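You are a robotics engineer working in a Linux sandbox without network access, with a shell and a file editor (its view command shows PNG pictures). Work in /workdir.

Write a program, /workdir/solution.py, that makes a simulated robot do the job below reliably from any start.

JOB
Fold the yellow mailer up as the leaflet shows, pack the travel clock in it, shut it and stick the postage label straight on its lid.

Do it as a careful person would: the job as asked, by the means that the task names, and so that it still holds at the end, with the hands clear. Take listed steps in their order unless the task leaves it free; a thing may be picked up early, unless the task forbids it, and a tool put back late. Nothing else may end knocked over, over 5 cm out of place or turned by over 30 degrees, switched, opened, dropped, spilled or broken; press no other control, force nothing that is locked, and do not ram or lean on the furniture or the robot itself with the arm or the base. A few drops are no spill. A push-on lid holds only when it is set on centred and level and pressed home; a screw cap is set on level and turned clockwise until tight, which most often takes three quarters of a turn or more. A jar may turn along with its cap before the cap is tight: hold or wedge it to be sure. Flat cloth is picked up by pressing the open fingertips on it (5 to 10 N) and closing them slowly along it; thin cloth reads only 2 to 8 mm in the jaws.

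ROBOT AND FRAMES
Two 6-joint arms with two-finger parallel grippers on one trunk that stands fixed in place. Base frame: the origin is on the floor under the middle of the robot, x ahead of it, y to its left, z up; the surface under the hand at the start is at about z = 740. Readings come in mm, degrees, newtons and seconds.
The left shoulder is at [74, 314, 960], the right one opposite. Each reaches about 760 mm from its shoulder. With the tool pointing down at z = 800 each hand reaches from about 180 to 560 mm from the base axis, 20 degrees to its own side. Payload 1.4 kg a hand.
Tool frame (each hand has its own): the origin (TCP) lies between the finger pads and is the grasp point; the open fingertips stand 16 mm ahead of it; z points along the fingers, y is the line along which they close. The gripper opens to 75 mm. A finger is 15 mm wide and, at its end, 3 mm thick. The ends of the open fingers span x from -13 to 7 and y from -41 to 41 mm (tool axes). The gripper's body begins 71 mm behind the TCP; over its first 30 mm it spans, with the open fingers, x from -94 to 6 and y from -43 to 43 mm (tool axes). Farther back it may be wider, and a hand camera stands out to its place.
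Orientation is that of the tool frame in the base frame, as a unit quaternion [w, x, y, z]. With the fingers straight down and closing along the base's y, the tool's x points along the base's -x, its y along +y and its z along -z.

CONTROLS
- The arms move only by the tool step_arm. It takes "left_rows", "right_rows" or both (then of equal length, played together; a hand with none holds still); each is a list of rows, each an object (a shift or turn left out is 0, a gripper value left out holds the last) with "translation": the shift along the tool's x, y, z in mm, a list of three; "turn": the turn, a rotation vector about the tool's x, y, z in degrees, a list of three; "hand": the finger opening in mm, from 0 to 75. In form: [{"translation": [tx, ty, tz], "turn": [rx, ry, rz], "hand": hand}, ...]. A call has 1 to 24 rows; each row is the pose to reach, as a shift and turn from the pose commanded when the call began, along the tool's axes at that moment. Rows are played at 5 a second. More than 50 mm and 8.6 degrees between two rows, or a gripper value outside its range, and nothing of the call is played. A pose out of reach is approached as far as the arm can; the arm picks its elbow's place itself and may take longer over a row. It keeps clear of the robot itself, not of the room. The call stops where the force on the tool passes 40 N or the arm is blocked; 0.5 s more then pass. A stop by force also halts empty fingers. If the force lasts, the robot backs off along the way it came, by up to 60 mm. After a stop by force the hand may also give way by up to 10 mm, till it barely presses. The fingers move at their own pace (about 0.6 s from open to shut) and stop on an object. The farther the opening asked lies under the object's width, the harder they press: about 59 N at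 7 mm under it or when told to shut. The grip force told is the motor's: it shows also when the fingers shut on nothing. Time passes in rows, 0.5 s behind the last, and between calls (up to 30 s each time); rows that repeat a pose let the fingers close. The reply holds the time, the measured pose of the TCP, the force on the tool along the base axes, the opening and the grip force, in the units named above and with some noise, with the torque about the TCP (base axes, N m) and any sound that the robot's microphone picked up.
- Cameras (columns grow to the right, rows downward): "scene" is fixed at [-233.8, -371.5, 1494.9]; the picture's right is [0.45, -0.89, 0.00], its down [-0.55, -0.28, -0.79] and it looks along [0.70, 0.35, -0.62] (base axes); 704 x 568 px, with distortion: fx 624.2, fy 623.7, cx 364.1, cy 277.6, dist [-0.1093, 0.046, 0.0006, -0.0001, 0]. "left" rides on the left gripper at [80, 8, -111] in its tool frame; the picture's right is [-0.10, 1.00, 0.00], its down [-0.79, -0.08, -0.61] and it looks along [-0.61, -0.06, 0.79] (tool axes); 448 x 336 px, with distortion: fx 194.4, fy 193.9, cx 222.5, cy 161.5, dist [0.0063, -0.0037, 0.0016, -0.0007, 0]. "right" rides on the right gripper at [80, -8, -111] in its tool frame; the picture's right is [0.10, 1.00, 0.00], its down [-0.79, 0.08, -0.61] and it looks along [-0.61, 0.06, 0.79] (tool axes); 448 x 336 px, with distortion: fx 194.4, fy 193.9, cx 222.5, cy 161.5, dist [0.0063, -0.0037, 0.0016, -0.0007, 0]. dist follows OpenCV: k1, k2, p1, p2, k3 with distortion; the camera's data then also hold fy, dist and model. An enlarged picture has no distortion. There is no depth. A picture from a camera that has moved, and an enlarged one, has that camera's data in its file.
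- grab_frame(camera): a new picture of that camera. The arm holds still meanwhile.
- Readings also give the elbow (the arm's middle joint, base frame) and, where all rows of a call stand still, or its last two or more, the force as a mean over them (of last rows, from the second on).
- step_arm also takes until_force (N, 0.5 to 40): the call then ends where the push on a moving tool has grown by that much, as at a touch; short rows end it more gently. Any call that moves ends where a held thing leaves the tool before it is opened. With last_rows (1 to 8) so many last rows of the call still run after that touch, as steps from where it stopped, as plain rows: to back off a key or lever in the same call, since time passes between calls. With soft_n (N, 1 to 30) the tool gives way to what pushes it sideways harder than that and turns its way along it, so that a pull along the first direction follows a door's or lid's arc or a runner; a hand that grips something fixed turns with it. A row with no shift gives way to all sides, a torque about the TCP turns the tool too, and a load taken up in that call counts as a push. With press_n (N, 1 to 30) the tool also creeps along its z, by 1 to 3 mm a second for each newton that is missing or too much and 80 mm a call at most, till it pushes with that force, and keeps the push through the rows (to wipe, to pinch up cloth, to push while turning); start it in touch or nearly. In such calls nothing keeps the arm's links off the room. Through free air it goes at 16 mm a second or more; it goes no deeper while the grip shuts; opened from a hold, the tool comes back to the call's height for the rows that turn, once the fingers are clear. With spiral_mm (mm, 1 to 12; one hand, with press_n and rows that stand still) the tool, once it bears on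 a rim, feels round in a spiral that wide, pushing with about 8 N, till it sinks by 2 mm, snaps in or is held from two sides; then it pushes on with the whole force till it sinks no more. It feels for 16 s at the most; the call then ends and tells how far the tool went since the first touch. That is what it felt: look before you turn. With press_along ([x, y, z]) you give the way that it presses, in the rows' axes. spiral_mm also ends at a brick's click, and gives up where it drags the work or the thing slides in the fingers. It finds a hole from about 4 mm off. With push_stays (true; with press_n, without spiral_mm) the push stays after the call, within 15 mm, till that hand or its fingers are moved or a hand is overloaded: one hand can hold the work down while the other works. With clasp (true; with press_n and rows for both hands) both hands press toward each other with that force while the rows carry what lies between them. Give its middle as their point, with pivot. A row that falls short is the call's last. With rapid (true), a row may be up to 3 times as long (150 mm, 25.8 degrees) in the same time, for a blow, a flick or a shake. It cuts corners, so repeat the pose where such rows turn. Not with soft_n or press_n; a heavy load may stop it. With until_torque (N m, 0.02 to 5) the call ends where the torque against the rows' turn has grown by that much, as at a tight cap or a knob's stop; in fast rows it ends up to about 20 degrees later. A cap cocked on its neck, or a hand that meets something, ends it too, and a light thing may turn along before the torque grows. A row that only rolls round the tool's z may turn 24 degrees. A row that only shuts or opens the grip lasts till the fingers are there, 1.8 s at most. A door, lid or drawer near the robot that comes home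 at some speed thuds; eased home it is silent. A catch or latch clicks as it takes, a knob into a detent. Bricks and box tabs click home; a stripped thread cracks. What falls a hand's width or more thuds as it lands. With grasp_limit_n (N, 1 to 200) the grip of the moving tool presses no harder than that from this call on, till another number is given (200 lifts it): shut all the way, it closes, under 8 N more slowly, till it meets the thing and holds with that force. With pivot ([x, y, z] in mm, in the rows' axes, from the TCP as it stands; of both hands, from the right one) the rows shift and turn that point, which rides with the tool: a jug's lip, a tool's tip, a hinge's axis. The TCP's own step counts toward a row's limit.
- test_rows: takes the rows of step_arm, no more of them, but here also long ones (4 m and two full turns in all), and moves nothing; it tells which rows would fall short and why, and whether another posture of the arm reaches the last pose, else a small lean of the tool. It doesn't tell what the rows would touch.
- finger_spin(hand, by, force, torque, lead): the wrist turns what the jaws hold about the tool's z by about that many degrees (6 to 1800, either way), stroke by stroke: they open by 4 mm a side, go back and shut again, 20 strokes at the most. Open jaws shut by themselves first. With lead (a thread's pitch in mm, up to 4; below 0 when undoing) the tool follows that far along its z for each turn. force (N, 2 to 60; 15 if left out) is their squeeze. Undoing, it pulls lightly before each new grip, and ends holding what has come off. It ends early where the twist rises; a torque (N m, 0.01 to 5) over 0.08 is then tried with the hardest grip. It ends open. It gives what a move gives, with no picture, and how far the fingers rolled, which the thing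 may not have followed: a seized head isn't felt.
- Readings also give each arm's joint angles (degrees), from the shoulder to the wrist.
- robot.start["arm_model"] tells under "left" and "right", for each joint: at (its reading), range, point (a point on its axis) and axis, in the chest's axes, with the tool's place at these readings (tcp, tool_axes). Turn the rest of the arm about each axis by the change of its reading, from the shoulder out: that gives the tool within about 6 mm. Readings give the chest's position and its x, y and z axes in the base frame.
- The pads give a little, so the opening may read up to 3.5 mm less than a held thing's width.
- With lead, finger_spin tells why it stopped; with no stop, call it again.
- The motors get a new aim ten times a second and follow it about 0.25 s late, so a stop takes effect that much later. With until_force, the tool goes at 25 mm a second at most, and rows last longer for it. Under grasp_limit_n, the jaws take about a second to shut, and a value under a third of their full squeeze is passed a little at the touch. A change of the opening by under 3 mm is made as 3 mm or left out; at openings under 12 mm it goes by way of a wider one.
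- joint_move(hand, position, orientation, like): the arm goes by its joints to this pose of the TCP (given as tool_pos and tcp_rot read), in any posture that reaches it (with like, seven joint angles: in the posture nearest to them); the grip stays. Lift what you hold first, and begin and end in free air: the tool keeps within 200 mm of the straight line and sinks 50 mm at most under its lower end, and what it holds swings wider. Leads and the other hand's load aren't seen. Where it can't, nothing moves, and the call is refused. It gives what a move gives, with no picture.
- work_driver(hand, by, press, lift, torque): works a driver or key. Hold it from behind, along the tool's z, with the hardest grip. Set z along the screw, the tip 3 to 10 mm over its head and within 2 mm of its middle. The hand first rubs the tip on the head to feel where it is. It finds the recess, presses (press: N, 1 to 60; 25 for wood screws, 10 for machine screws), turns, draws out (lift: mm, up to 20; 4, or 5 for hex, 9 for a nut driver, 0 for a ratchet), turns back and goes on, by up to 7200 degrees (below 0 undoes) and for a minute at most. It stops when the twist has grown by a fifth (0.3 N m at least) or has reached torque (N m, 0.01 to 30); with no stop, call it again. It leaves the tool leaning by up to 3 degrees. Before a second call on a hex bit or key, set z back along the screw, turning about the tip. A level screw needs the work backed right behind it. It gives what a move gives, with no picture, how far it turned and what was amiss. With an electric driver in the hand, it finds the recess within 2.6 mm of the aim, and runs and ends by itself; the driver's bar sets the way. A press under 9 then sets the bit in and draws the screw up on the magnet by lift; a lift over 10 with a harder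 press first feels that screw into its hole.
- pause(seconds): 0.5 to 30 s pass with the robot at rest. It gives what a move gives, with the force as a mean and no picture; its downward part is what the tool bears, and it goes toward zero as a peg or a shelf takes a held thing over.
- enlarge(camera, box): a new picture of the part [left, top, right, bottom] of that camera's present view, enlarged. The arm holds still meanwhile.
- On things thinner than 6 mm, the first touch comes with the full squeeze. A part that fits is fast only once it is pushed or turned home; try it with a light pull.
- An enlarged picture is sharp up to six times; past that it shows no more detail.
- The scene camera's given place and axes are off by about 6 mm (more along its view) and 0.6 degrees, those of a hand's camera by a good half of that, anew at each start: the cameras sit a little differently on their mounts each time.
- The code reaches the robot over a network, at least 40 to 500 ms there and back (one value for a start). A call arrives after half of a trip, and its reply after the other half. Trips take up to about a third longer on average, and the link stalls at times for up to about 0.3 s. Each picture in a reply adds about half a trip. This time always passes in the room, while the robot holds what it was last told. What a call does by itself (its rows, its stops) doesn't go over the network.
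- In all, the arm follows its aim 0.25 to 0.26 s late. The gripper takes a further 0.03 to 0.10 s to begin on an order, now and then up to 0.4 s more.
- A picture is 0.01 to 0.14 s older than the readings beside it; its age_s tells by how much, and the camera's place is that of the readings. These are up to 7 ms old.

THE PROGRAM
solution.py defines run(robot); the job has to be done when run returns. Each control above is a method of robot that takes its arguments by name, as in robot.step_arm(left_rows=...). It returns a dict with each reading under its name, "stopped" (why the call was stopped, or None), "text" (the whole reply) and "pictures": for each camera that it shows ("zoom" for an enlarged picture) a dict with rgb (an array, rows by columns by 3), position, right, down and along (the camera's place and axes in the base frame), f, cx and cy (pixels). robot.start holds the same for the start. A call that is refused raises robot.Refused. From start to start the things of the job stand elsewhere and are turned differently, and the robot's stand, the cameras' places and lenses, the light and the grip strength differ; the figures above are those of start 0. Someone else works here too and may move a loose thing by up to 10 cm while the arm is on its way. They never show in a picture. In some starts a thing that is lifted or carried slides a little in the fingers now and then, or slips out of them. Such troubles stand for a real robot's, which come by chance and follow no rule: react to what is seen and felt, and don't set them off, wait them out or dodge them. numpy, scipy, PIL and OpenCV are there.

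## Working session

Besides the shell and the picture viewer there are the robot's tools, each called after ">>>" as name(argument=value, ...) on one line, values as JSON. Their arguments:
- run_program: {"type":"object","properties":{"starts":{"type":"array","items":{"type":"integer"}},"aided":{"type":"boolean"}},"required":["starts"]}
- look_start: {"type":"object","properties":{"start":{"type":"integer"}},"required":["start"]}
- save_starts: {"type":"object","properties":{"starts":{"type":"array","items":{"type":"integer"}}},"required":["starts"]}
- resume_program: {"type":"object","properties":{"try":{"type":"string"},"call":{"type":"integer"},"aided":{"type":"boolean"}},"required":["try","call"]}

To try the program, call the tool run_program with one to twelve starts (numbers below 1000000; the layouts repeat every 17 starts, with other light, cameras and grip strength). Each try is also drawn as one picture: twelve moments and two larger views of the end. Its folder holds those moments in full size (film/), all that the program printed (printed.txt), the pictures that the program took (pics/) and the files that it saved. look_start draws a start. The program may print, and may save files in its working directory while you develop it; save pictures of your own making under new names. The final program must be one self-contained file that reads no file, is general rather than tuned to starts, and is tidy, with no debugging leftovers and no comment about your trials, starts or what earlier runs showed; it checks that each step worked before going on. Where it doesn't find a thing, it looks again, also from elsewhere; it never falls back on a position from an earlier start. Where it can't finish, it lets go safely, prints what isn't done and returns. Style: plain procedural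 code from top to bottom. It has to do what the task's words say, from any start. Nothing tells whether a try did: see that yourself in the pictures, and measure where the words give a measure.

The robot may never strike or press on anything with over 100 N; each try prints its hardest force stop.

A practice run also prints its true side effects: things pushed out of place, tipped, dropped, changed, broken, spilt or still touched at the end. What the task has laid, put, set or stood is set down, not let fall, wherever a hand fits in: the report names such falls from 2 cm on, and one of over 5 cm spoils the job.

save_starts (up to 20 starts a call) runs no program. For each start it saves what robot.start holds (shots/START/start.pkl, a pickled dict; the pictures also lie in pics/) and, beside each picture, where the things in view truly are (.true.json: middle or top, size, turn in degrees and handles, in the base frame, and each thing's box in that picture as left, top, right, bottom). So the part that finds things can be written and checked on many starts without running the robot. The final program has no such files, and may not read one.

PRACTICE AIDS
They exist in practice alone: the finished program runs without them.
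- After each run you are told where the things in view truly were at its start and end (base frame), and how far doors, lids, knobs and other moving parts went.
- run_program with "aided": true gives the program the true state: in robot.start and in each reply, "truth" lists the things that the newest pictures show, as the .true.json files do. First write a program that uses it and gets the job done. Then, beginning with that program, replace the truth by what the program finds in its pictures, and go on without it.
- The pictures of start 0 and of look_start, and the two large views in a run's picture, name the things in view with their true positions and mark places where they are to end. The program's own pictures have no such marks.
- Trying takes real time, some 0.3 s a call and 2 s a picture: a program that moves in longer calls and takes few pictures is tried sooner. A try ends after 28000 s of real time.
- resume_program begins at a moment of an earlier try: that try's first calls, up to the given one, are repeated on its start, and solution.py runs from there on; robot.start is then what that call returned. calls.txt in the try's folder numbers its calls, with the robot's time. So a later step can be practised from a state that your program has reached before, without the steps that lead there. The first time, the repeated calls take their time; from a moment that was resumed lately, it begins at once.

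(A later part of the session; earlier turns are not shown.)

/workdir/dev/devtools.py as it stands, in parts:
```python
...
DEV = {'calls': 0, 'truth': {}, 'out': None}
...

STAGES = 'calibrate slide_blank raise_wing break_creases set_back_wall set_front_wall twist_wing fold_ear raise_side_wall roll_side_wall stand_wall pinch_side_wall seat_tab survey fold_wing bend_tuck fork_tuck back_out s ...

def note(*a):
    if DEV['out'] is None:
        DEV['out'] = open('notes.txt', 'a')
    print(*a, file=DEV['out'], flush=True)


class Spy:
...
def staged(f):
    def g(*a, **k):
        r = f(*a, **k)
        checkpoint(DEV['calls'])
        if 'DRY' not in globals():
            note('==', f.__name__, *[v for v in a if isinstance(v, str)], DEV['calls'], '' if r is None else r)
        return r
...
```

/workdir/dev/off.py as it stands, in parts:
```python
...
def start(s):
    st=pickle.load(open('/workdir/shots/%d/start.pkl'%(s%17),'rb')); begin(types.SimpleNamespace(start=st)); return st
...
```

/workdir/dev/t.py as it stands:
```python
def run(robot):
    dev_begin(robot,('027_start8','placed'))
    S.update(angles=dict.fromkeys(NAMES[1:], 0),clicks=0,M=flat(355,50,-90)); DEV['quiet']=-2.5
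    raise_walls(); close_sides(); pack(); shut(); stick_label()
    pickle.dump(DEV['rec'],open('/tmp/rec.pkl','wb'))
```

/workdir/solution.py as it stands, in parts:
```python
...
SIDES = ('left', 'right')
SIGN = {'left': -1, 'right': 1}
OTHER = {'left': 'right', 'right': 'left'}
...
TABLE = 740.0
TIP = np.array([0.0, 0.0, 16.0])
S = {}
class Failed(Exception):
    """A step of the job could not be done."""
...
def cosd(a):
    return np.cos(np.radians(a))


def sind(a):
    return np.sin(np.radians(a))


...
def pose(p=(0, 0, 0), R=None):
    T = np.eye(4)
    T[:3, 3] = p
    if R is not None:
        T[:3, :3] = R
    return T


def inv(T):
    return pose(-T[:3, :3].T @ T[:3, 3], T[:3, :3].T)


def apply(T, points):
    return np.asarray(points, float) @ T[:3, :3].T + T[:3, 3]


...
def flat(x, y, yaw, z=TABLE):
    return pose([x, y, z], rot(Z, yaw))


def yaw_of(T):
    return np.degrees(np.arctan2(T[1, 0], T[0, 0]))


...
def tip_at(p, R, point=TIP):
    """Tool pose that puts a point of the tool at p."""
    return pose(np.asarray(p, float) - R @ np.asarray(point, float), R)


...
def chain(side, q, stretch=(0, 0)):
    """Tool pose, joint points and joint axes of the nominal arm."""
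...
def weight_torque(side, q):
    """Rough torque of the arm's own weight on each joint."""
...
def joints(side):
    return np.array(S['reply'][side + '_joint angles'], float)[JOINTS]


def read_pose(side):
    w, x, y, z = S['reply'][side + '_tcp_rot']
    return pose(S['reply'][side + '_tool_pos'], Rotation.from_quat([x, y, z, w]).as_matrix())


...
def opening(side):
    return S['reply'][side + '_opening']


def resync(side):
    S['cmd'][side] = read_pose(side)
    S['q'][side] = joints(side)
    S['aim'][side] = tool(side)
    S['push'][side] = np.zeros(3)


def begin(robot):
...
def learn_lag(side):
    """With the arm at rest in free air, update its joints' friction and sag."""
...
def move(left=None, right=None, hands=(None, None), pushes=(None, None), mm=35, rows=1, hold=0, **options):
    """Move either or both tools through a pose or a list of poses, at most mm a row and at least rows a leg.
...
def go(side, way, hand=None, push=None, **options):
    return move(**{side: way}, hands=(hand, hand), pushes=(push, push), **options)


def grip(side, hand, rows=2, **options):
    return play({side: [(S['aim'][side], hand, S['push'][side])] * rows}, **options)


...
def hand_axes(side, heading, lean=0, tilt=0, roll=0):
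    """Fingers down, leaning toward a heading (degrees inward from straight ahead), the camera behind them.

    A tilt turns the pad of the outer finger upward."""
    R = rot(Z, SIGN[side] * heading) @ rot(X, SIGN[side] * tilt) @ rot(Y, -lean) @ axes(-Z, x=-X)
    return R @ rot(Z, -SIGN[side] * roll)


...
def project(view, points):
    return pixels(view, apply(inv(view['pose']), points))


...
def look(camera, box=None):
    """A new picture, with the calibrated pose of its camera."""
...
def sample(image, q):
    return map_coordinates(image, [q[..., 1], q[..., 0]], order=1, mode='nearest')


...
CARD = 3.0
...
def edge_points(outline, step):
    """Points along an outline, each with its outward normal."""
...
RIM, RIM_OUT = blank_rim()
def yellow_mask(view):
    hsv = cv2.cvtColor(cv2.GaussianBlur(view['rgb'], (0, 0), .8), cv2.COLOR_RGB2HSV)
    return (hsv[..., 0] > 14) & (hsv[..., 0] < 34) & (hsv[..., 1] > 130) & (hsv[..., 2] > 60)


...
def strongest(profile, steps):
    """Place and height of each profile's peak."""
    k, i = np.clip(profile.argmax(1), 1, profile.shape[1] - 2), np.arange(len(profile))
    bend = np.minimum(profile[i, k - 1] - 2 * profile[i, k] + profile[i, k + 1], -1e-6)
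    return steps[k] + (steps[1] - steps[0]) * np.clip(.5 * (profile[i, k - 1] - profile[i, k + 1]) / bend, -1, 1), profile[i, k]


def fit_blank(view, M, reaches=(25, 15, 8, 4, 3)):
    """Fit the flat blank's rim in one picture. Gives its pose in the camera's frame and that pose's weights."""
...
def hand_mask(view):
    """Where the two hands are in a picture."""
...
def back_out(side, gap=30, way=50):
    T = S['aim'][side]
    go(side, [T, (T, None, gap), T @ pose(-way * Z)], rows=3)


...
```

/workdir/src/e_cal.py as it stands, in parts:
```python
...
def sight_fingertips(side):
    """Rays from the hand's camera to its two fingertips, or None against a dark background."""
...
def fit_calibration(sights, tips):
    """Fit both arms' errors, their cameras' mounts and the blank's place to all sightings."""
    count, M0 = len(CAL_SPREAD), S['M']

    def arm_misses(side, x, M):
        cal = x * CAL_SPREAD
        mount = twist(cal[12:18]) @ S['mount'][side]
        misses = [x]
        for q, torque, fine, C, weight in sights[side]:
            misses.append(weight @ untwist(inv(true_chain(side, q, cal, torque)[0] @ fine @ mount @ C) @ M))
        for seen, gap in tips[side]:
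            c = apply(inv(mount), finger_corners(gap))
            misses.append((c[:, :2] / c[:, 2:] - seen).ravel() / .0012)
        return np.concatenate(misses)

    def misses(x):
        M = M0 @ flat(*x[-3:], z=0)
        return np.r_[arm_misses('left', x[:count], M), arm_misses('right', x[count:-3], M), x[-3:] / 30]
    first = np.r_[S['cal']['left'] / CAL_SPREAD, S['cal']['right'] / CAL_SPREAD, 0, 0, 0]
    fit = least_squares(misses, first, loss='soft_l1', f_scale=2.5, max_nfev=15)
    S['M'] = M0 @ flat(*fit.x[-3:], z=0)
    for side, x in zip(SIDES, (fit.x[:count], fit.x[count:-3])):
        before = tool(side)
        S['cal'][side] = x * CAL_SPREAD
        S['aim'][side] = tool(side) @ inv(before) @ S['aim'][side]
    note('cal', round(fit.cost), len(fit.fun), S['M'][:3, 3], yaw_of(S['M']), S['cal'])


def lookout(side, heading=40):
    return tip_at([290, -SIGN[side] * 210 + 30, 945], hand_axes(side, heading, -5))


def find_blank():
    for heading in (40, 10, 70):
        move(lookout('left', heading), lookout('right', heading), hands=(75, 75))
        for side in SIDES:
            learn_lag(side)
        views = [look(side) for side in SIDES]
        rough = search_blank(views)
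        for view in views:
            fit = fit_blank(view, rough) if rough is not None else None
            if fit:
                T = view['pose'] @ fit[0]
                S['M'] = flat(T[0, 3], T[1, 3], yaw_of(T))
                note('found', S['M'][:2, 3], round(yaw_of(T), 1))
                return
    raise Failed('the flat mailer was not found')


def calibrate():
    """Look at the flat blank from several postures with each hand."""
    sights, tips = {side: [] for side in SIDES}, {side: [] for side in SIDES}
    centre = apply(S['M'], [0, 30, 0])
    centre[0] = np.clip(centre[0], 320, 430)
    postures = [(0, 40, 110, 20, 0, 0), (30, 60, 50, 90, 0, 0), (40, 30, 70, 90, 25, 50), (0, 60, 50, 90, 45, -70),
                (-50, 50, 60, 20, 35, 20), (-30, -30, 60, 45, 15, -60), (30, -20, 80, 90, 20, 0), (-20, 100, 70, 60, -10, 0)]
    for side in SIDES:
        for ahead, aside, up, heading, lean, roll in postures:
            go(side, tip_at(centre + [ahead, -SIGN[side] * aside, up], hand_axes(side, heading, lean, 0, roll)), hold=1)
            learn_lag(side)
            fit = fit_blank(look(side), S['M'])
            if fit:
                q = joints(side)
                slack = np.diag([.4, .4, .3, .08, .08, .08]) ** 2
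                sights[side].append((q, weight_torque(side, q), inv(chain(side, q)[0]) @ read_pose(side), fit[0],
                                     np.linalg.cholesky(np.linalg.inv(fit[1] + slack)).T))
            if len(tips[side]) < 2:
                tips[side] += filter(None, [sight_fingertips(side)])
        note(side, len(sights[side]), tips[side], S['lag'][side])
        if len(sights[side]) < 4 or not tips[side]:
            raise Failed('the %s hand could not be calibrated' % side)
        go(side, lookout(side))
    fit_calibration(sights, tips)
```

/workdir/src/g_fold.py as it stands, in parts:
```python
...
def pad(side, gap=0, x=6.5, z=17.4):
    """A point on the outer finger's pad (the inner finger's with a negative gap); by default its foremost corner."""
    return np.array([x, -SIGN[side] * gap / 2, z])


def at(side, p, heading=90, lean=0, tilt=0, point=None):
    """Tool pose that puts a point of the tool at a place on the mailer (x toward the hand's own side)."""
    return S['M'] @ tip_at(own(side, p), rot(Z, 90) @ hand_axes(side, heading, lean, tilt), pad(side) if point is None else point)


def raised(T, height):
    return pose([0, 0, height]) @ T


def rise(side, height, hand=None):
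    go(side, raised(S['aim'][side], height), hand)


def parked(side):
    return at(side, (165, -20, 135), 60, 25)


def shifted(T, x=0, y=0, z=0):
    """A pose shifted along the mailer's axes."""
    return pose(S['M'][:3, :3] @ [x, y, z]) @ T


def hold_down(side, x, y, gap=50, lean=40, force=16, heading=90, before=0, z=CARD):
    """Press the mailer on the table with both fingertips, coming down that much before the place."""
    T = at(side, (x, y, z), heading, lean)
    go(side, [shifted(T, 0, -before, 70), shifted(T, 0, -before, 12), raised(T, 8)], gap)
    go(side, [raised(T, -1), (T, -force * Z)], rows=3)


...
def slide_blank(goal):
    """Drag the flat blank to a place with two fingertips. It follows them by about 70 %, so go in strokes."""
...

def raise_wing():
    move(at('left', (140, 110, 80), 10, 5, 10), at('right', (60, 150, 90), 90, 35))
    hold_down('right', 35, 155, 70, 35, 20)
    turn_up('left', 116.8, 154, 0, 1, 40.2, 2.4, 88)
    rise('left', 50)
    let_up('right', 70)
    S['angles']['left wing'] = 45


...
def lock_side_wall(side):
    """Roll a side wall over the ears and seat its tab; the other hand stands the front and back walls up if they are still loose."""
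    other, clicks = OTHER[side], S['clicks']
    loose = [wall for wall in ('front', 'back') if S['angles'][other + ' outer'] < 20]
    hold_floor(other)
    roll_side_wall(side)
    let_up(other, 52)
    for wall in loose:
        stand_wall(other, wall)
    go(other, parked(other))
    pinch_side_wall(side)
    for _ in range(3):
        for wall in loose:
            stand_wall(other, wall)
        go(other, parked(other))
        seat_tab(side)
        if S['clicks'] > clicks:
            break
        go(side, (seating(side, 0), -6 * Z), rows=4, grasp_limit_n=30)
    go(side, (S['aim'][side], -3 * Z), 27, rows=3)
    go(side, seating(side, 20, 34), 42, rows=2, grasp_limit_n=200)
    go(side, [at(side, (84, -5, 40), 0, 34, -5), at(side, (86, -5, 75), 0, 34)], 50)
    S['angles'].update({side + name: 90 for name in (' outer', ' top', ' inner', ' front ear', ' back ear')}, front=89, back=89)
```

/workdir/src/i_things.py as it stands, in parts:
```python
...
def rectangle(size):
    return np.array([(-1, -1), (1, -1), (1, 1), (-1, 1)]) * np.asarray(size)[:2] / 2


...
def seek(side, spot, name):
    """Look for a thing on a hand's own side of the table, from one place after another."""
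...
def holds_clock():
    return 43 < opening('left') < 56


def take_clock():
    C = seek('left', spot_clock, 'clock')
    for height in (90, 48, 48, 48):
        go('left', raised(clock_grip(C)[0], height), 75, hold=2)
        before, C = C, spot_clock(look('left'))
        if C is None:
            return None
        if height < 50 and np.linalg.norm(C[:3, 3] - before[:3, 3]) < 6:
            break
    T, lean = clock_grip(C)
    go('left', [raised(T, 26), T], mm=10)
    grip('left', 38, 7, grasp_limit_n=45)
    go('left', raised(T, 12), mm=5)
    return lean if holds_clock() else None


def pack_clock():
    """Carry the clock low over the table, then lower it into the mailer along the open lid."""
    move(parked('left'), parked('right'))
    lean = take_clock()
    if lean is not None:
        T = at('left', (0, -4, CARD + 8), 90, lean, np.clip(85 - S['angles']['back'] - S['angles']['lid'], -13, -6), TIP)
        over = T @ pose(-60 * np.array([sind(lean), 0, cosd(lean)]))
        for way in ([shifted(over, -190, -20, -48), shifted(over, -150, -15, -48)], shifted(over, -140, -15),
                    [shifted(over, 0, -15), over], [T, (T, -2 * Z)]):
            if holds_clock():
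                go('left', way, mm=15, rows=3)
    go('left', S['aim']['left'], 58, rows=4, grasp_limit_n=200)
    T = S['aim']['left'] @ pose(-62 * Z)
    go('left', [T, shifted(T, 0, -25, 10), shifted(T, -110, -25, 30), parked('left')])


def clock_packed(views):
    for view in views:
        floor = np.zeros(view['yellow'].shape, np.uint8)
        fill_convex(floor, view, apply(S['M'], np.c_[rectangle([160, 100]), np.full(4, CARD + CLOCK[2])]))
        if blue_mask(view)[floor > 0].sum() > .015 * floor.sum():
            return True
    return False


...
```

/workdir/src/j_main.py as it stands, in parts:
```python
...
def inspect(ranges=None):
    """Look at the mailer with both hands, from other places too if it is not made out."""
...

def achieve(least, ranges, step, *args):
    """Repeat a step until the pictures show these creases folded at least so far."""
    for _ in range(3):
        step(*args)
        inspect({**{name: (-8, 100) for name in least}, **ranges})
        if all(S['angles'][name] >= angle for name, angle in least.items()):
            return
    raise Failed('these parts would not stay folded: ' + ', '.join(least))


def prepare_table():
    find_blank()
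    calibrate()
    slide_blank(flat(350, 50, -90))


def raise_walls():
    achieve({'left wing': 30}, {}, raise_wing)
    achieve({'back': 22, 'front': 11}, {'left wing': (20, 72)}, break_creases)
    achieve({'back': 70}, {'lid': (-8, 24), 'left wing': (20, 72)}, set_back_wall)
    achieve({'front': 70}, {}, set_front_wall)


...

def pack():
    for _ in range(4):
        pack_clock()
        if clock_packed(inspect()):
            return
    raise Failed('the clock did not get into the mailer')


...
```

```bash
cd /workdir && python3 - <<'E'
s=open('src/e_cal.py').read()
s=s.replace("""                note('found', S['M'][:2, 3], round(yaw_of(T), 1))
                return
""","""                note('found', S['M'][:2, 3], round(yaw_of(T), 1))
                return views
""")
a=s.index("def calibrate")
s=s[:a]+'''def sight_blank(side):
    """Look at the flat blank from several postures of one arm. Gives these sightings and those of its fingertips."""
    sights, tips = [], []
    centre = apply(S['M'], [0, 30, 0])
    centre[0] = np.clip(centre[0], 320, 430)
    for ahead, aside, up, heading, lean, roll in (
            (0, 40, 110, 20, 0, 0), (30, 60, 50, 90, 0, 0), (40, 30, 70, 90, 25, 50), (0, 60, 50, 90, 45, -70),
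            (-50, 50, 60, 20, 35, 20), (-30, -30, 60, 45, 15, -60), (30, -20, 80, 90, 20, 0), (-20, 100, 70, 60, -10, 0)):
        go(side, tip_at(centre + [ahead, -SIGN[side] * aside, up], hand_axes(side, heading, lean, 0, roll)), hold=1)
        learn_lag(side)
        fit = fit_blank(look(side), S['M'])
        if fit:
            q = joints(side)
            slack = np.diag([.4, .4, .3, .08, .08, .08]) ** 2
            sights.append((q, weight_torque(side, q), inv(chain(side, q)[0]) @ read_pose(side), fit[0],
                           np.linalg.cholesky(np.linalg.inv(fit[1] + slack)).T))
        if len(tips) < 2:
            tips += filter(None, [sight_fingertips(side)])
    go(side, lookout(side))
    return sights, tips


def calibrate():
    """Calibrate both arms on the flat blank. The resting hand watches that the blank stays where it is meanwhile."""
    for _ in range(3):
        find_blank()
        sights, tips, good = {}, {}, True
        for side in SIDES:
            before = look(OTHER[side])
            sights[side], tips[side] = sight_blank(side)
            after = look(OTHER[side])
            changed = (yellow_mask(before) != yellow_mask(after)) & (hand_mask(before) + hand_mask(after) == 0)
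            moved = cv2.erode(np.uint8(changed), np.ones((3, 3))).sum() > .02 * yellow_mask(before).sum()
            note(side, len(sights[side]), len(tips[side]), cv2.erode(np.uint8(changed), np.ones((3, 3))).sum() / yellow_mask(before).sum())
            good = good and len(sights[side]) >= 5 and tips[side] and not moved
        if good:
            S['raw'] = sights, tips
            return fit_calibration(sights, tips)
    raise Failed('the arms could not be calibrated')
'''
s=s.replace(", yaw_of(S['M']), S['cal'])",", yaw_of(S['M']), S['cal']['left'][:6], S['cal']['right'][:6])")
open('src/e_cal.py','w').write(s)

s=open('src/i_things.py').read()
a=s.index("def pack_clock"); b=s.index("def clock_packed")
s=s[:a]+'''def set_clock_down(ways):
    """Carry the clock along these ways, as long as it stays in the fingers, and let it go at the end of the last."""
    for way in ways + [(ways[-1], -2 * Z)]:
        if holds_clock():
            go('left', way, mm=15, rows=3)
    go('left', S['aim']['left'], 58, rows=4, grasp_limit_n=200)
    go('left', S['aim']['left'] @ pose(-62 * Z))


def move_clock(place):
    if take_clock() is not None:
        T = tip_at([*place, TABLE + 6], S['aim']['left'][:3, :3])
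        set_clock_down([raised(T, 12), T])
    rise('left', 50, 75)


def pack_clock():
    """Carry the clock low over the table, then lower it into the mailer along the open lid."""
    move(parked('left'), parked('right'))
    lean = take_clock()
    if lean is None:
        rise('left', 100, 75)
        return
    T = at('left', (0, -4, CARD + 8), 90, lean, np.clip(85 - S['angles']['back'] - S['angles']['lid'], -13, -6), TIP)
    over = T @ pose(-60 * np.array([sind(lean), 0, cosd(lean)]))
    set_clock_down([[shifted(over, -190, -20, -48), shifted(over, -150, -15, -48)], shifted(over, -140, -15), [shifted(over, 0, -15), over], T])
    go('left', [shifted(S['aim']['left'], 0, -25, 10), shifted(S['aim']['left'], -90, -25, 30), parked('left')])


'''+s[b:]
s=s.replace("""    return lean if holds_clock() else None
""","""    if holds_clock():
        return lean
    go('left', T, 75, rows=3, grasp_limit_n=200)
    return None
""")
open('src/i_things.py','w').write(s)

s=open('src/g_fold.py').read()
s=s.replace("at('right', (60, 150, 90), 90, 35))\n    hold_down('right', 35, 155,","at('right', (60, 135, 90), 90, 35))\n    hold_down('right', 35, 148,")
a=s.index("def raise_wing")
s=s[:a]+'''def slide_box(goal):
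    """Take the mailer by its raised front wall and slide it to a place."""
    T = at('right', (45, -51.5 - 35 * cosd(S['angles']['front']), 35), 90, 28, S['angles']['front'] - 90)
    move(parked('left'), raised(T, 50), hands=(None, 30))
    go('right', [T, (T, None, 0)], rows=3)
    go('right', goal @ inv(S['M']) @ T, mm=8, rows=3)
    back_out('right')
    S['M'] = goal


'''+s[a:]
open('src/g_fold.py','w').write(s)

s=open('src/j_main.py').read()
s=s.replace("""    for _ in range(3):
        step(*args)
""","""    for _ in range(3):
        keep_in_place()
        step(*args)
""")
s=s.replace("def achieve",'''def keep_in_place():
    """Bring the mailer back to the working place if it has wandered off."""
    off = inv(S['place']) @ S['M']
    if S['angles']['front'] > 65 and not (abs(off[0, 3]) < 12 and -7 < off[1, 3] < 18 and abs(yaw_of(off)) < 4):
        slide_box(S['place'])
        inspect()


def achieve''')
a=s.index("def prepare_table"); b=s.index("def raise_walls")
s=s[:a]+'''def table_edge(views):
    """How far ahead the table begins, in front of the working place."""
    x, y = np.meshgrid(np.arange(210, max(apply(S['M'], RIM)[:, 0].min() + 20, 240), 2), np.arange(-40, 161, 20))
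    edges = []
    for view in views:
        light = np.log(10 + sample(np.float32(view['rgb'].max(2)), project(view, np.dstack([x, y, np.full(x.shape, TABLE)]))))
        places, heights = strongest(light[:, 6:] - light[:, :-6], x[0, 3:-3])
        edges += list(np.where(heights > .15, places, 0))
    return np.median(edges)


def prepare_table():
    """Slide the blank to where both hands reach all round it, clear of the label feeder and of the clock."""
    calibrate()
    feeder = apply(seek('right', spot_label, 'label'), [(e[0], e[1] + 39, 0) for e in edge_points(rectangle([120, 124]), 8)])
    clock = seek('left', spot_clock, 'clock')[:3, 3]
    edge = table_edge(find_blank())
    x = np.clip(edge + 78, 365, 396)
    least = np.max(feeder[:, 1] + np.interp(feeder[:, 0] - x, [5, 40, 170, 200], [282, 238, 226, 130]))
    most = clock[1] - np.interp(clock[0] - x, [70, 120], [265, 205])
    y = np.clip(max(least, min(50, most)), 0, 200)
    note('place', edge, least, most, x, y)
    if y > most:
        move_clock([x + 120, max(clock[1], y + 225)])
        find_blank()
    S['place'] = flat(x, y, -90)
    slide_blank(S['place'])


'''+s[b:]
s=s.replace("""def pack():
    for _ in range(4):
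""","""def pack():
    S['place'] = flat(min(S['place'][0, 3], 380), np.clip(S['place'][1, 3], 20, 90), -90)
    for _ in range(4):
        keep_in_place()
""")
s+='''

def let_go():
    """Open both hands and take them up and away."""
    for side in SIDES:
        resync(side)
        grip(side, min(opening(side) + 25, 75), 3, grasp_limit_n=200)
        go(side, raised(S['aim'][side] @ pose(-40 * Z), 30))
    move(*[tip_at([300, 50 - SIGN[side] * 270, 970], hand_axes(side, 20, 15)) for side in SIDES], hands=(75, 75))


def run(robot):
    steps = [(prepare_table, 'laying out the blank'), (raise_walls, 'raising the front and back walls'),
             (close_sides, 'closing the side walls'), (pack, 'packing the clock'), (shut, 'shutting the lid'),
             (stick_label, 'sticking on the label')]
    begin(robot)
    try:
        while steps:
            steps[0][0]()
            steps.pop(0)
        print('The mailer is folded, packed, shut and labelled.')
    except (Failed, robot.Refused) as trouble:
        print('Stopped: %s. Not done: %s.' % (trouble, ', '.join(name for _, name in steps)))
    let_go()
'''
open('src/j_main.py','w').write(s)

s=open('dev/devtools.py').read()
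s=s.replace(s[s.index("STAGES ="):s.index("\n",s.index("STAGES ="))],"STAGES = 'calibrate slide_blank slide_box move_clock raise_wing break_creases set_back_wall set_front_wall fold_ears raise_side_wall roll_side_wall pinch_side_wall seat_tab lock_side_wall inspect fold_wing fork_tuck shut_lid take_clock pack_clock take_label lay_label'")
s=s.replace("'' if r is None else r)","r if isinstance(r, (int, float)) else '')")
s+='''

def full(robot):
    spy = Spy(robot)
    for n in STAGES.split():
        globals()[n] = staged(globals()[n])
    DEV['step'] = 2
    DEV['point'] = {s: pad(s) for s in SIDES}
    S['scene0'] = robot.start['pictures']['scene']
    main(spy)


main = run
'''
open('dev/devtools.py','w').write(s)
open('dev/f.py','w').write("run = full\n")
s=open('dev/t.py').read().replace("M=flat(355,50,-90))","M=flat(355,70,-90),place=flat(365,50,-90))")
open('dev/t.py','w').write(s)
E
./dry t 2>&1 | cut -c1-150 | grep -v "=-3$"; ./mk f; python3 -m pyflakes solution.py 2>/dev/null | head
```

```text
close_sides:73 fold_ears:238 twist_wing:171 !l:lw=-4
shut:91 fold_wing:33 !l:lw=-4
shut:91 fold_wing:33 !r:rw=-4
shut:92 shut_lid:102 fork_tuck:82 !r:T=-6
shut:92 shut_lid:105 lower_lid:90 !r:T=-7
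stick_label:99 lay_label:214 !hands=12
seconds 576.2
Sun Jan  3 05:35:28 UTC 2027
```

>>> run_program(starts=[8,0,9,10], aided=true)

```text
start 8: the program ran to its end; ended at 945 s after 445 calls; force stops 2, the hardest at 45 N; side effects: none; picture: runs/069_start8/film.png
truly, at the start (base frame, mm): yellow mailer middle [394.0, 2.0, 741.0], turned -104.0 degrees; travel clock middle [454.0, 381.0, 752.0], turned -168.0 degrees; yellow mailer inside top [398.0, 1.0, 743.0], turned -104.0 degrees; postage label middle [493.0, -245.0, 815.0], turned -107.0 degrees; yellow mailer right inner wall middle [353.0, -159.0, 741.0], turned to 0.0 degrees (shut 90.0, open 0.0); yellow mailer right wall top middle [360.0, -134.0, 741.0], turned to 0.0 degrees (shut 90.0, open 0.0); yellow mailer right front ear middle [296.0, -84.0, 741.0], turned to -0.0 degrees (shut 90.0, open 0.0); yellow mailer right outer wall middle [367.0, -107.0, 741.0], turned to -0.0 degrees (shut 90.0, open 0.0); yellow mailer right back ear middle [440.0, -120.0, 741.0], turned to 0.0 degrees (shut 90.0, open 0.0); yellow mailer front wall middle [321.0, 20.0, 741.0], turned to 0.0 degrees (shut 90.0, open 0.0); yellow mailer back wall middle [467.0, -17.0, 741.0], turned to -0.0 degrees (shut 90.0, open 0.0); yellow mailer right lid wing middle [517.0, -126.0, 741.0], turned to 0.0 degrees (shut 90.0, open 0.0); label feeder middle [532.0, -257.0, 777.0], turned -107.0 degrees; yellow mailer lid middle [539.0, -35.0, 741.0], turned to -0.0 degrees (shut 90.0, open 0.0); yellow mailer left front ear middle [348.0, 124.0, 741.0], turned to -0.0 degrees (shut 90.0, open 0.0); yellow mailer left outer wall middle [422.0, 111.0, 741.0], turned to -0.0 degrees (shut 90.0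, open 0.0)
truly, at the end (base frame, mm): yellow mailer middle [587.0, 92.0, 741.0], turned -87.0 degrees; travel clock middle [564.0, 87.0, 755.0], turned 94.0 degrees; postage label middle [284.0, -194.0, 947.0], turned 155.0 degrees; letter box door of flat 8 middle [292.0, -496.0, 1007.0], turned to 0.0 degrees (shut 0.0, open 88.0); letter flap of flat 8 middle [292.0, -496.0, 1040.0], turned to -0.0 degrees (shut 0.0, open 80.0); label feeder middle [532.0, -257.0, 777.0], turned -107.0 degrees; letter box door of flat 6 middle [292.0, -496.0, 1132.0], turned to 0.0 degrees (shut 0.0, open 88.0); letter box lock of flat 7 middle [462.0, -510.0, 990.0], turned to 0.0 degrees (shut 0.0, open 90.0); letter flap of flat 6 middle [292.0, -496.0, 1165.0], turned to -0.0 degrees (shut 0.0, open 80.0); yellow mailer tuck flap middle [537.0, 90.0, 847.0], turned to 39.9 degrees (shut 90.0, open 0.0); yellow mailer left lid wing middle [583.0, 170.0, 806.0], turned to 87.2 degrees (shut 90.0, open 0.0); yellow mailer left wall top middle [583.0, 177.0, 789.0], turned to 94.7 degrees (shut 90.0, open 0.0); letter box door of flat 7 middle [562.0, -496.0, 1007.0], turned to 0.0 degrees (shut 0.0, open 88.0); yellow mailer left outer wall middle [583.0, 180.0, 766.0], turned to 89.4 degrees (shut 90.0, open 0.0); letter flap of flat 7 middle [562.0, -496.0, 1040.0], turned to -0.0 degrees (shut 0.0, open 80.0); yellow mailer front wall middle [535.0, 90.0, 765.0], turned to 89.9 degrees (shut 90.0, open 0.0)
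truly, parts that move: yellow mailer right inner wall turns from 90 (shut) to 0 (open) degrees: 0 at the start, 0 to 119 on the way, 101.3 at the end; yellow mailer right wall top turns from 90 (shut) to 0 (open) degrees: 0 at the start, 0 to 79.8 on the way, 77.6 at the end; yellow mailer right front ear turns from 90 (shut) to 0 (open) degrees: -0 at the start, -3.5 to 140.3 on the way, 89.4 at the end; yellow mailer right outer wall turns from 90 (shut) to 0 (open) degrees: -0 at the start, -0 to 92 on the way, 89.5 at the end; yellow mailer right back ear turns from 90 (shut) to 0 (open) degrees: 0 at the start, -6.8 to 139.3 on the way, 89.4 at the end; yellow mailer front wall turns from 90 (shut) to 0 (open) degrees: 0 at the start, 0 to 136.2 on the way, 89.9 at the end; yellow mailer back wall turns from 90 (shut) to 0 (open) degrees: -0 at the start, -0 to 91.1 on the way, 91 at the end; yellow mailer right lid wing turns from 90 (shut) to 0 (open) degrees: 0 at the start, 0 to 143 on the way, 87.2 at the end
Stopped: the label was not found. Not done: sticking on the label.

start 0: the program ran to its end; ended at 184 s after 126 calls; force stops 0; side effects: none; picture: runs/069_start0/film.png
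truly, at the start (base frame, mm): yellow mailer middle [297.0, 98.0, 741.0], turned -72.0 degrees; travel clock middle [406.0, 403.0, 752.0], turned -163.0 degrees; yellow mailer inside top [300.0, 99.0, 743.0], turned -72.0 degrees; postage label middle [423.0, -301.0, 815.0], turned -68.0 degrees; letter box door of flat 8 middle [242.0, -546.0, 1007.0], turned to 0.0 degrees (shut 0.0, open 88.0); letter flap of flat 8 middle [242.0, -546.0, 1040.0], turned to -0.0 degrees (shut 0.0, open 80.0); letter box door of flat 7 middle [512.0, -546.0, 1007.0], turned to 0.0 degrees (shut 0.0, open 88.0); letter flap of flat 7 middle [512.0, -546.0, 1040.0], turned to -0.0 degrees (shut 0.0, open 80.0); label feeder middle [461.0, -285.0, 777.0], turned -68.0 degrees; yellow mailer left inner wall middle [246.0, 256.0, 741.0], turned to 0.0 degrees (shut 90.0, open 0.0); yellow mailer left wall top middle [254.0, 231.0, 741.0], turned to -0.0 degrees (shut 90.0, open 0.0); yellow mailer left outer wall middle [262.0, 205.0, 741.0], turned to -0.0 degrees (shut 90.0, open 0.0); yellow mailer left back ear middle [335.0, 222.0, 741.0], turned to 0.0 degrees (shut 90.0, open 0.0); yellow mailer left front ear middle [193.0, 177.0, 741.0], turned to -0.0 degrees (shut 90.0, open 0.0); yellow mailer left lid wing middle [412.0, 233.0, 741.0], turned to 0.0 degrees (shut 90.0, open 0.0); yellow mailer right inner wall middle [347.0, -61.0, 741.0], turned to 0.0 degrees (shut 90.0, open 0.0)
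truly, at the end (base frame, mm): yellow mailer middle [364.0, 45.0, 742.0], turned -88.0 degrees; travel clock middle [406.0, 403.0, 752.0], turned -163.0 degrees; yellow mailer inside top [368.0, 45.0, 743.0], turned -88.0 degrees; postage label middle [423.0, -301.0, 815.0], turned -68.0 degrees; yellow mailer left inner wall middle [357.0, 211.0, 742.0], turned to -0.0 degrees (shut 90.0, open 0.0); yellow mailer right inner wall middle [371.0, -121.0, 742.0], turned to -0.0 degrees (shut 90.0, open 0.0); label feeder middle [461.0, -285.0, 777.0], turned -68.0 degrees; yellow mailer left wall top middle [358.0, 185.0, 742.0], turned to 0.2 degrees (shut 90.0, open 0.0); yellow mailer right wall top middle [370.0, -95.0, 742.0], turned to 0.1 degrees (shut 90.0, open 0.0); yellow mailer right front ear middle [294.0, -65.0, 742.0], turned to 0.0 degrees (shut 90.0, open 0.0); yellow mailer left front ear middle [286.0, 149.0, 742.0], turned to 0.0 degrees (shut 90.0, open 0.0); yellow mailer left outer wall middle [359.0, 157.0, 742.0], turned to -0.0 degrees (shut 90.0, open 0.0); yellow mailer right outer wall middle [369.0, -67.0, 742.0], turned to 0.0 degrees (shut 90.0, open 0.0); yellow mailer left back ear middle [434.0, 155.0, 742.0], turned to 0.1 degrees (shut 90.0, open 0.0); letter box door of flat 8 middle [242.0, -546.0, 1007.0], turned to 0.0 degrees (shut 0.0, open 88.0); yellow mailer right back ear middle [442.0, -59.0, 742.0], turned to 0.1 degrees (shut 90.0, open 0.0)
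truly, parts that move: letter box door of flat 8 turns from 0 (shut) to 88 (open) degrees: 0 at the start, 0 to 0 on the way, 0 at the end; letter flap of flat 8 turns from 0 (shut) to 80 (open) degrees: -0 at the start, -0 to -0 on the way, -0 at the end; letter box door of flat 7 turns from 0 (shut) to 88 (open) degrees: 0 at the start, 0 to 0 on the way, 0 at the end; letter flap of flat 7 turns from 0 (shut) to 80 (open) degrees: -0 at the start, -0 to -0 on the way, -0 at the end; yellow mailer left inner wall turns from 90 (shut) to 0 (open) degrees: 0 at the start, 0 to 0 on the way, -0 at the end; yellow mailer left wall top turns from 90 (shut) to 0 (open) degrees: -0 at the start, -0 to 0.2 on the way, 0.2 at the end; yellow mailer left outer wall turns from 90 (shut) to 0 (open) degrees: -0 at the start, -0 to -0 on the way, -0 at the end; yellow mailer left back ear turns from 90 (shut) to 0 (open) degrees: 0 at the start, 0 to 0.1 on the way, 0.1 at the end
Stopped: these parts would not stay folded: left wing. Not done: raising the front and back walls, closing the side walls, packing the clock, shutting the lid, sticking on the label.

start 9: the program ran to its end; ended at 280 s after 167 calls; force stops 0; side effects: none; picture: runs/069_start9/film.png
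truly, at the start (base frame, mm): yellow mailer middle [428.0, -49.0, 741.0], turned -89.0 degrees; travel clock middle [496.0, 345.0, 752.0], turned 95.0 degrees; yellow mailer inside top [432.0, -49.0, 743.0], turned -89.0 degrees; postage label middle [583.0, -326.0, 815.0], turned -109.0 degrees; letter box lock of flat 8 middle [292.0, -610.0, 990.0], turned to 0.0 degrees (shut 0.0, open 90.0); letter box door of flat 8 middle [392.0, -596.0, 1007.0], turned to 0.0 degrees (shut 0.0, open 88.0); letter flap of flat 8 middle [392.0, -596.0, 1040.0], turned to -0.0 degrees (shut 0.0, open 80.0); yellow mailer left front ear middle [351.0, 56.0, 741.0], turned to -0.0 degrees (shut 90.0, open 0.0); yellow mailer left inner wall middle [424.0, 117.0, 741.0], turned to 0.0 degrees (shut 90.0, open 0.0); yellow mailer left wall top middle [425.0, 91.0, 741.0], turned to -0.0 degrees (shut 90.0, open 0.0); yellow mailer left outer wall middle [425.0, 64.0, 741.0], turned to -0.0 degrees (shut 90.0, open 0.0); yellow mailer front wall middle [353.0, -51.0, 741.0], turned to 0.0 degrees (shut 90.0, open 0.0); yellow mailer left back ear middle [499.0, 60.0, 741.0], turned to 0.0 degrees (shut 90.0, open 0.0); yellow mailer back wall middle [503.0, -47.0, 741.0], turned to -0.0 degrees (shut 90.0, open 0.0); yellow mailer left lid wing middle [576.0, 49.0, 741.0], turned to 0.0 degrees (shut 90.0, open 0.0); yellow mailer right front ear middle [356.0, -158.0, 741.0], turned to -0.0 degrees (shut 90.0, open 0.0)
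truly, at the end (base frame, mm): yellow mailer middle [396.0, 54.0, 742.0], turned -89.0 degrees; travel clock middle [496.0, 345.0, 752.0], turned 95.0 degrees; yellow mailer inside top [400.0, 54.0, 743.0], turned -89.0 degrees; postage label middle [583.0, -326.0, 815.0], turned -109.0 degrees; yellow mailer left inner wall middle [394.0, 220.0, 742.0], turned to -0.0 degrees (shut 90.0, open 0.0); yellow mailer left wall top middle [394.0, 193.0, 742.0], turned to 0.2 degrees (shut 90.0, open 0.0); yellow mailer right inner wall middle [399.0, -113.0, 742.0], turned to -0.0 degrees (shut 90.0, open 0.0); yellow mailer left front ear middle [321.0, 160.0, 742.0], turned to 0.0 degrees (shut 90.0, open 0.0); yellow mailer right wall top middle [398.0, -86.0, 742.0], turned to 0.2 degrees (shut 90.0, open 0.0); yellow mailer right front ear middle [324.0, -54.0, 742.0], turned to 0.0 degrees (shut 90.0, open 0.0); yellow mailer left outer wall middle [395.0, 166.0, 742.0], turned to -0.0 degrees (shut 90.0, open 0.0); yellow mailer right outer wall middle [398.0, -59.0, 742.0], turned to 0.0 degrees (shut 90.0, open 0.0); yellow mailer left back ear middle [469.0, 162.0, 742.0], turned to 0.0 degrees (shut 90.0, open 0.0); yellow mailer right back ear middle [472.0, -52.0, 742.0], turned to 0.1 degrees (shut 90.0, open 0.0); yellow mailer front wall middle [321.0, 53.0, 742.0], turned to 0.0 degrees (shut 90.0, open 0.0); yellow mailer left lid wing middle [545.0, 150.0, 742.0], turned to 0.0 degrees (shut 90.0, open 0.0)
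truly, parts that move: letter box lock of flat 8 turns from 0 (shut) to 90 (open) degrees: 0 at the start, 0 to 0 on the way, 0 at the end; letter box door of flat 8 turns from 0 (shut) to 88 (open) degrees: 0 at the start, 0 to 0 on the way, 0 at the end; letter flap of flat 8 turns from 0 (shut) to 80 (open) degrees: -0 at the start, -0 to -0 on the way, -0 at the end; yellow mailer left front ear turns from 90 (shut) to 0 (open) degrees: -0 at the start, -0 to -0 on the way, 0 at the end; yellow mailer left inner wall turns from 90 (shut) to 0 (open) degrees: 0 at the start, 0 to 0 on the way, -0 at the end; yellow mailer left wall top turns from 90 (shut) to 0 (open) degrees: -0 at the start, -0 to 0.2 on the way, 0.2 at the end; yellow mailer left outer wall turns from 90 (shut) to 0 (open) degrees: -0 at the start, -0 to -0 on the way, -0 at the end; yellow mailer front wall turns from 90 (shut) to 0 (open) degrees: 0 at the start, 0 to 0 on the way, 0 at the end
Stopped: these parts would not stay folded: left wing. Not done: raising the front and back walls, closing the side walls, packing the clock, shutting the lid, sticking on the label.

start 10: the program ran to its end; ended at 226 s after 133 calls; force stops 0; side effects: none; picture: runs/069_start10/film.png
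truly, at the start (base frame, mm): yellow mailer middle [270.0, 215.0, 741.0], turned -96.0 degrees; travel clock middle [319.0, 456.0, 752.0], turned 26.0 degrees; yellow mailer inside top [274.0, 215.0, 743.0], turned -96.0 degrees; postage label middle [411.0, -120.0, 815.0], turned -87.0 degrees; yellow mailer right inner wall middle [252.0, 50.0, 741.0], turned to 0.0 degrees (shut 90.0, open 0.0); yellow mailer left wall top middle [285.0, 354.0, 741.0], turned to -0.0 degrees (shut 90.0, open 0.0); yellow mailer left outer wall middle [282.0, 327.0, 741.0], turned to -0.0 degrees (shut 90.0, open 0.0); yellow mailer left front ear middle [208.0, 329.0, 741.0], turned to -0.0 degrees (shut 90.0, open 0.0); yellow mailer left inner wall middle [288.0, 381.0, 741.0], turned to 0.0 degrees (shut 90.0, open 0.0); yellow mailer right wall top middle [255.0, 76.0, 741.0], turned to 0.0 degrees (shut 90.0, open 0.0); yellow mailer right outer wall middle [258.0, 103.0, 741.0], turned to -0.0 degrees (shut 90.0, open 0.0); yellow mailer right back ear middle [332.0, 101.0, 741.0], turned to 0.0 degrees (shut 90.0, open 0.0); yellow mailer left back ear middle [355.0, 314.0, 741.0], turned to 0.0 degrees (shut 90.0, open 0.0); yellow mailer front wall middle [195.0, 223.0, 741.0], turned to 0.0 degrees (shut 90.0, open 0.0); yellow mailer right front ear middle [185.0, 117.0, 741.0], turned to -0.0 degrees (shut 90.0, open 0.0); yellow mailer right lid wing middle [410.0, 106.0, 741.0], turned to 0.0 degrees (shut 90.0, open 0.0)
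truly, at the end (base frame, mm): yellow mailer middle [272.0, 223.0, 742.0], turned -98.0 degrees; travel clock middle [482.0, 460.0, 752.0], turned 27.0 degrees; yellow mailer inside top [276.0, 223.0, 743.0], turned -98.0 degrees; postage label middle [411.0, -120.0, 815.0], turned -87.0 degrees; yellow mailer left outer wall middle [288.0, 335.0, 742.0], turned to -0.0 degrees (shut 90.0, open 0.0); yellow mailer left wall top middle [292.0, 362.0, 742.0], turned to 0.1 degrees (shut 90.0, open 0.0); yellow mailer left inner wall middle [295.0, 388.0, 742.0], turned to -0.0 degrees (shut 90.0, open 0.0); yellow mailer left back ear middle [360.0, 319.0, 742.0], turned to 0.0 degrees (shut 90.0, open 0.0); letter box lock of flat 7 middle [362.0, -460.0, 990.0], turned to 0.0 degrees (shut 0.0, open 90.0); yellow mailer left front ear middle [214.0, 340.0, 742.0], turned to 0.0 degrees (shut 90.0, open 0.0); letter box door of flat 8 middle [192.0, -446.0, 1007.0], turned to 0.0 degrees (shut 0.0, open 88.0); label feeder middle [452.0, -118.0, 777.0], turned -87.0 degrees; yellow mailer back wall middle [347.0, 213.0, 742.0], turned to -0.0 degrees (shut 90.0, open 0.0); yellow mailer left lid wing middle [434.0, 295.0, 742.0], turned to 0.0 degrees (shut 90.0, open 0.0); letter box door of flat 7 middle [462.0, -446.0, 1007.0], turned to 0.0 degrees (shut 0.0, open 88.0); yellow mailer front wall middle [198.0, 234.0, 742.0], turned to 0.0 degrees (shut 90.0, open 0.0)
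truly, parts that move: yellow mailer right inner wall turns from 90 (shut) to 0 (open) degrees: 0 at the start, 0 to 0 on the way, -0 at the end; yellow mailer left wall top turns from 90 (shut) to 0 (open) degrees: -0 at the start, -0 to 0.1 on the way, 0.1 at the end; yellow mailer left outer wall turns from 90 (shut) to 0 (open) degrees: -0 at the start, -0 to 0.1 on the way, -0 at the end; yellow mailer left front ear turns from 90 (shut) to 0 (open) degrees: -0 at the start, -0 to -0 on the way, 0 at the end; yellow mailer left inner wall turns from 90 (shut) to 0 (open) degrees: 0 at the start, 0 to 0 on the way, -0 at the end; yellow mailer right wall top turns from 90 (shut) to 0 (open) degrees: 0 at the start, 0 to 0.1 on the way, 0.1 at the end; yellow mailer right outer wall turns from 90 (shut) to 0 (open) degrees: -0 at the start, -0 to -0 on the way, 0 at the end; yellow mailer right back ear turns from 90 (shut) to 0 (open) degrees: 0 at the start, 0 to 0 on the way, 0 at the end
Stopped: the flat mailer could not be slid to the working place. Not done: laying out the blank, raising the front and back walls, closing the side walls, packing the clock, shutting the lid, sticking on the label.
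```

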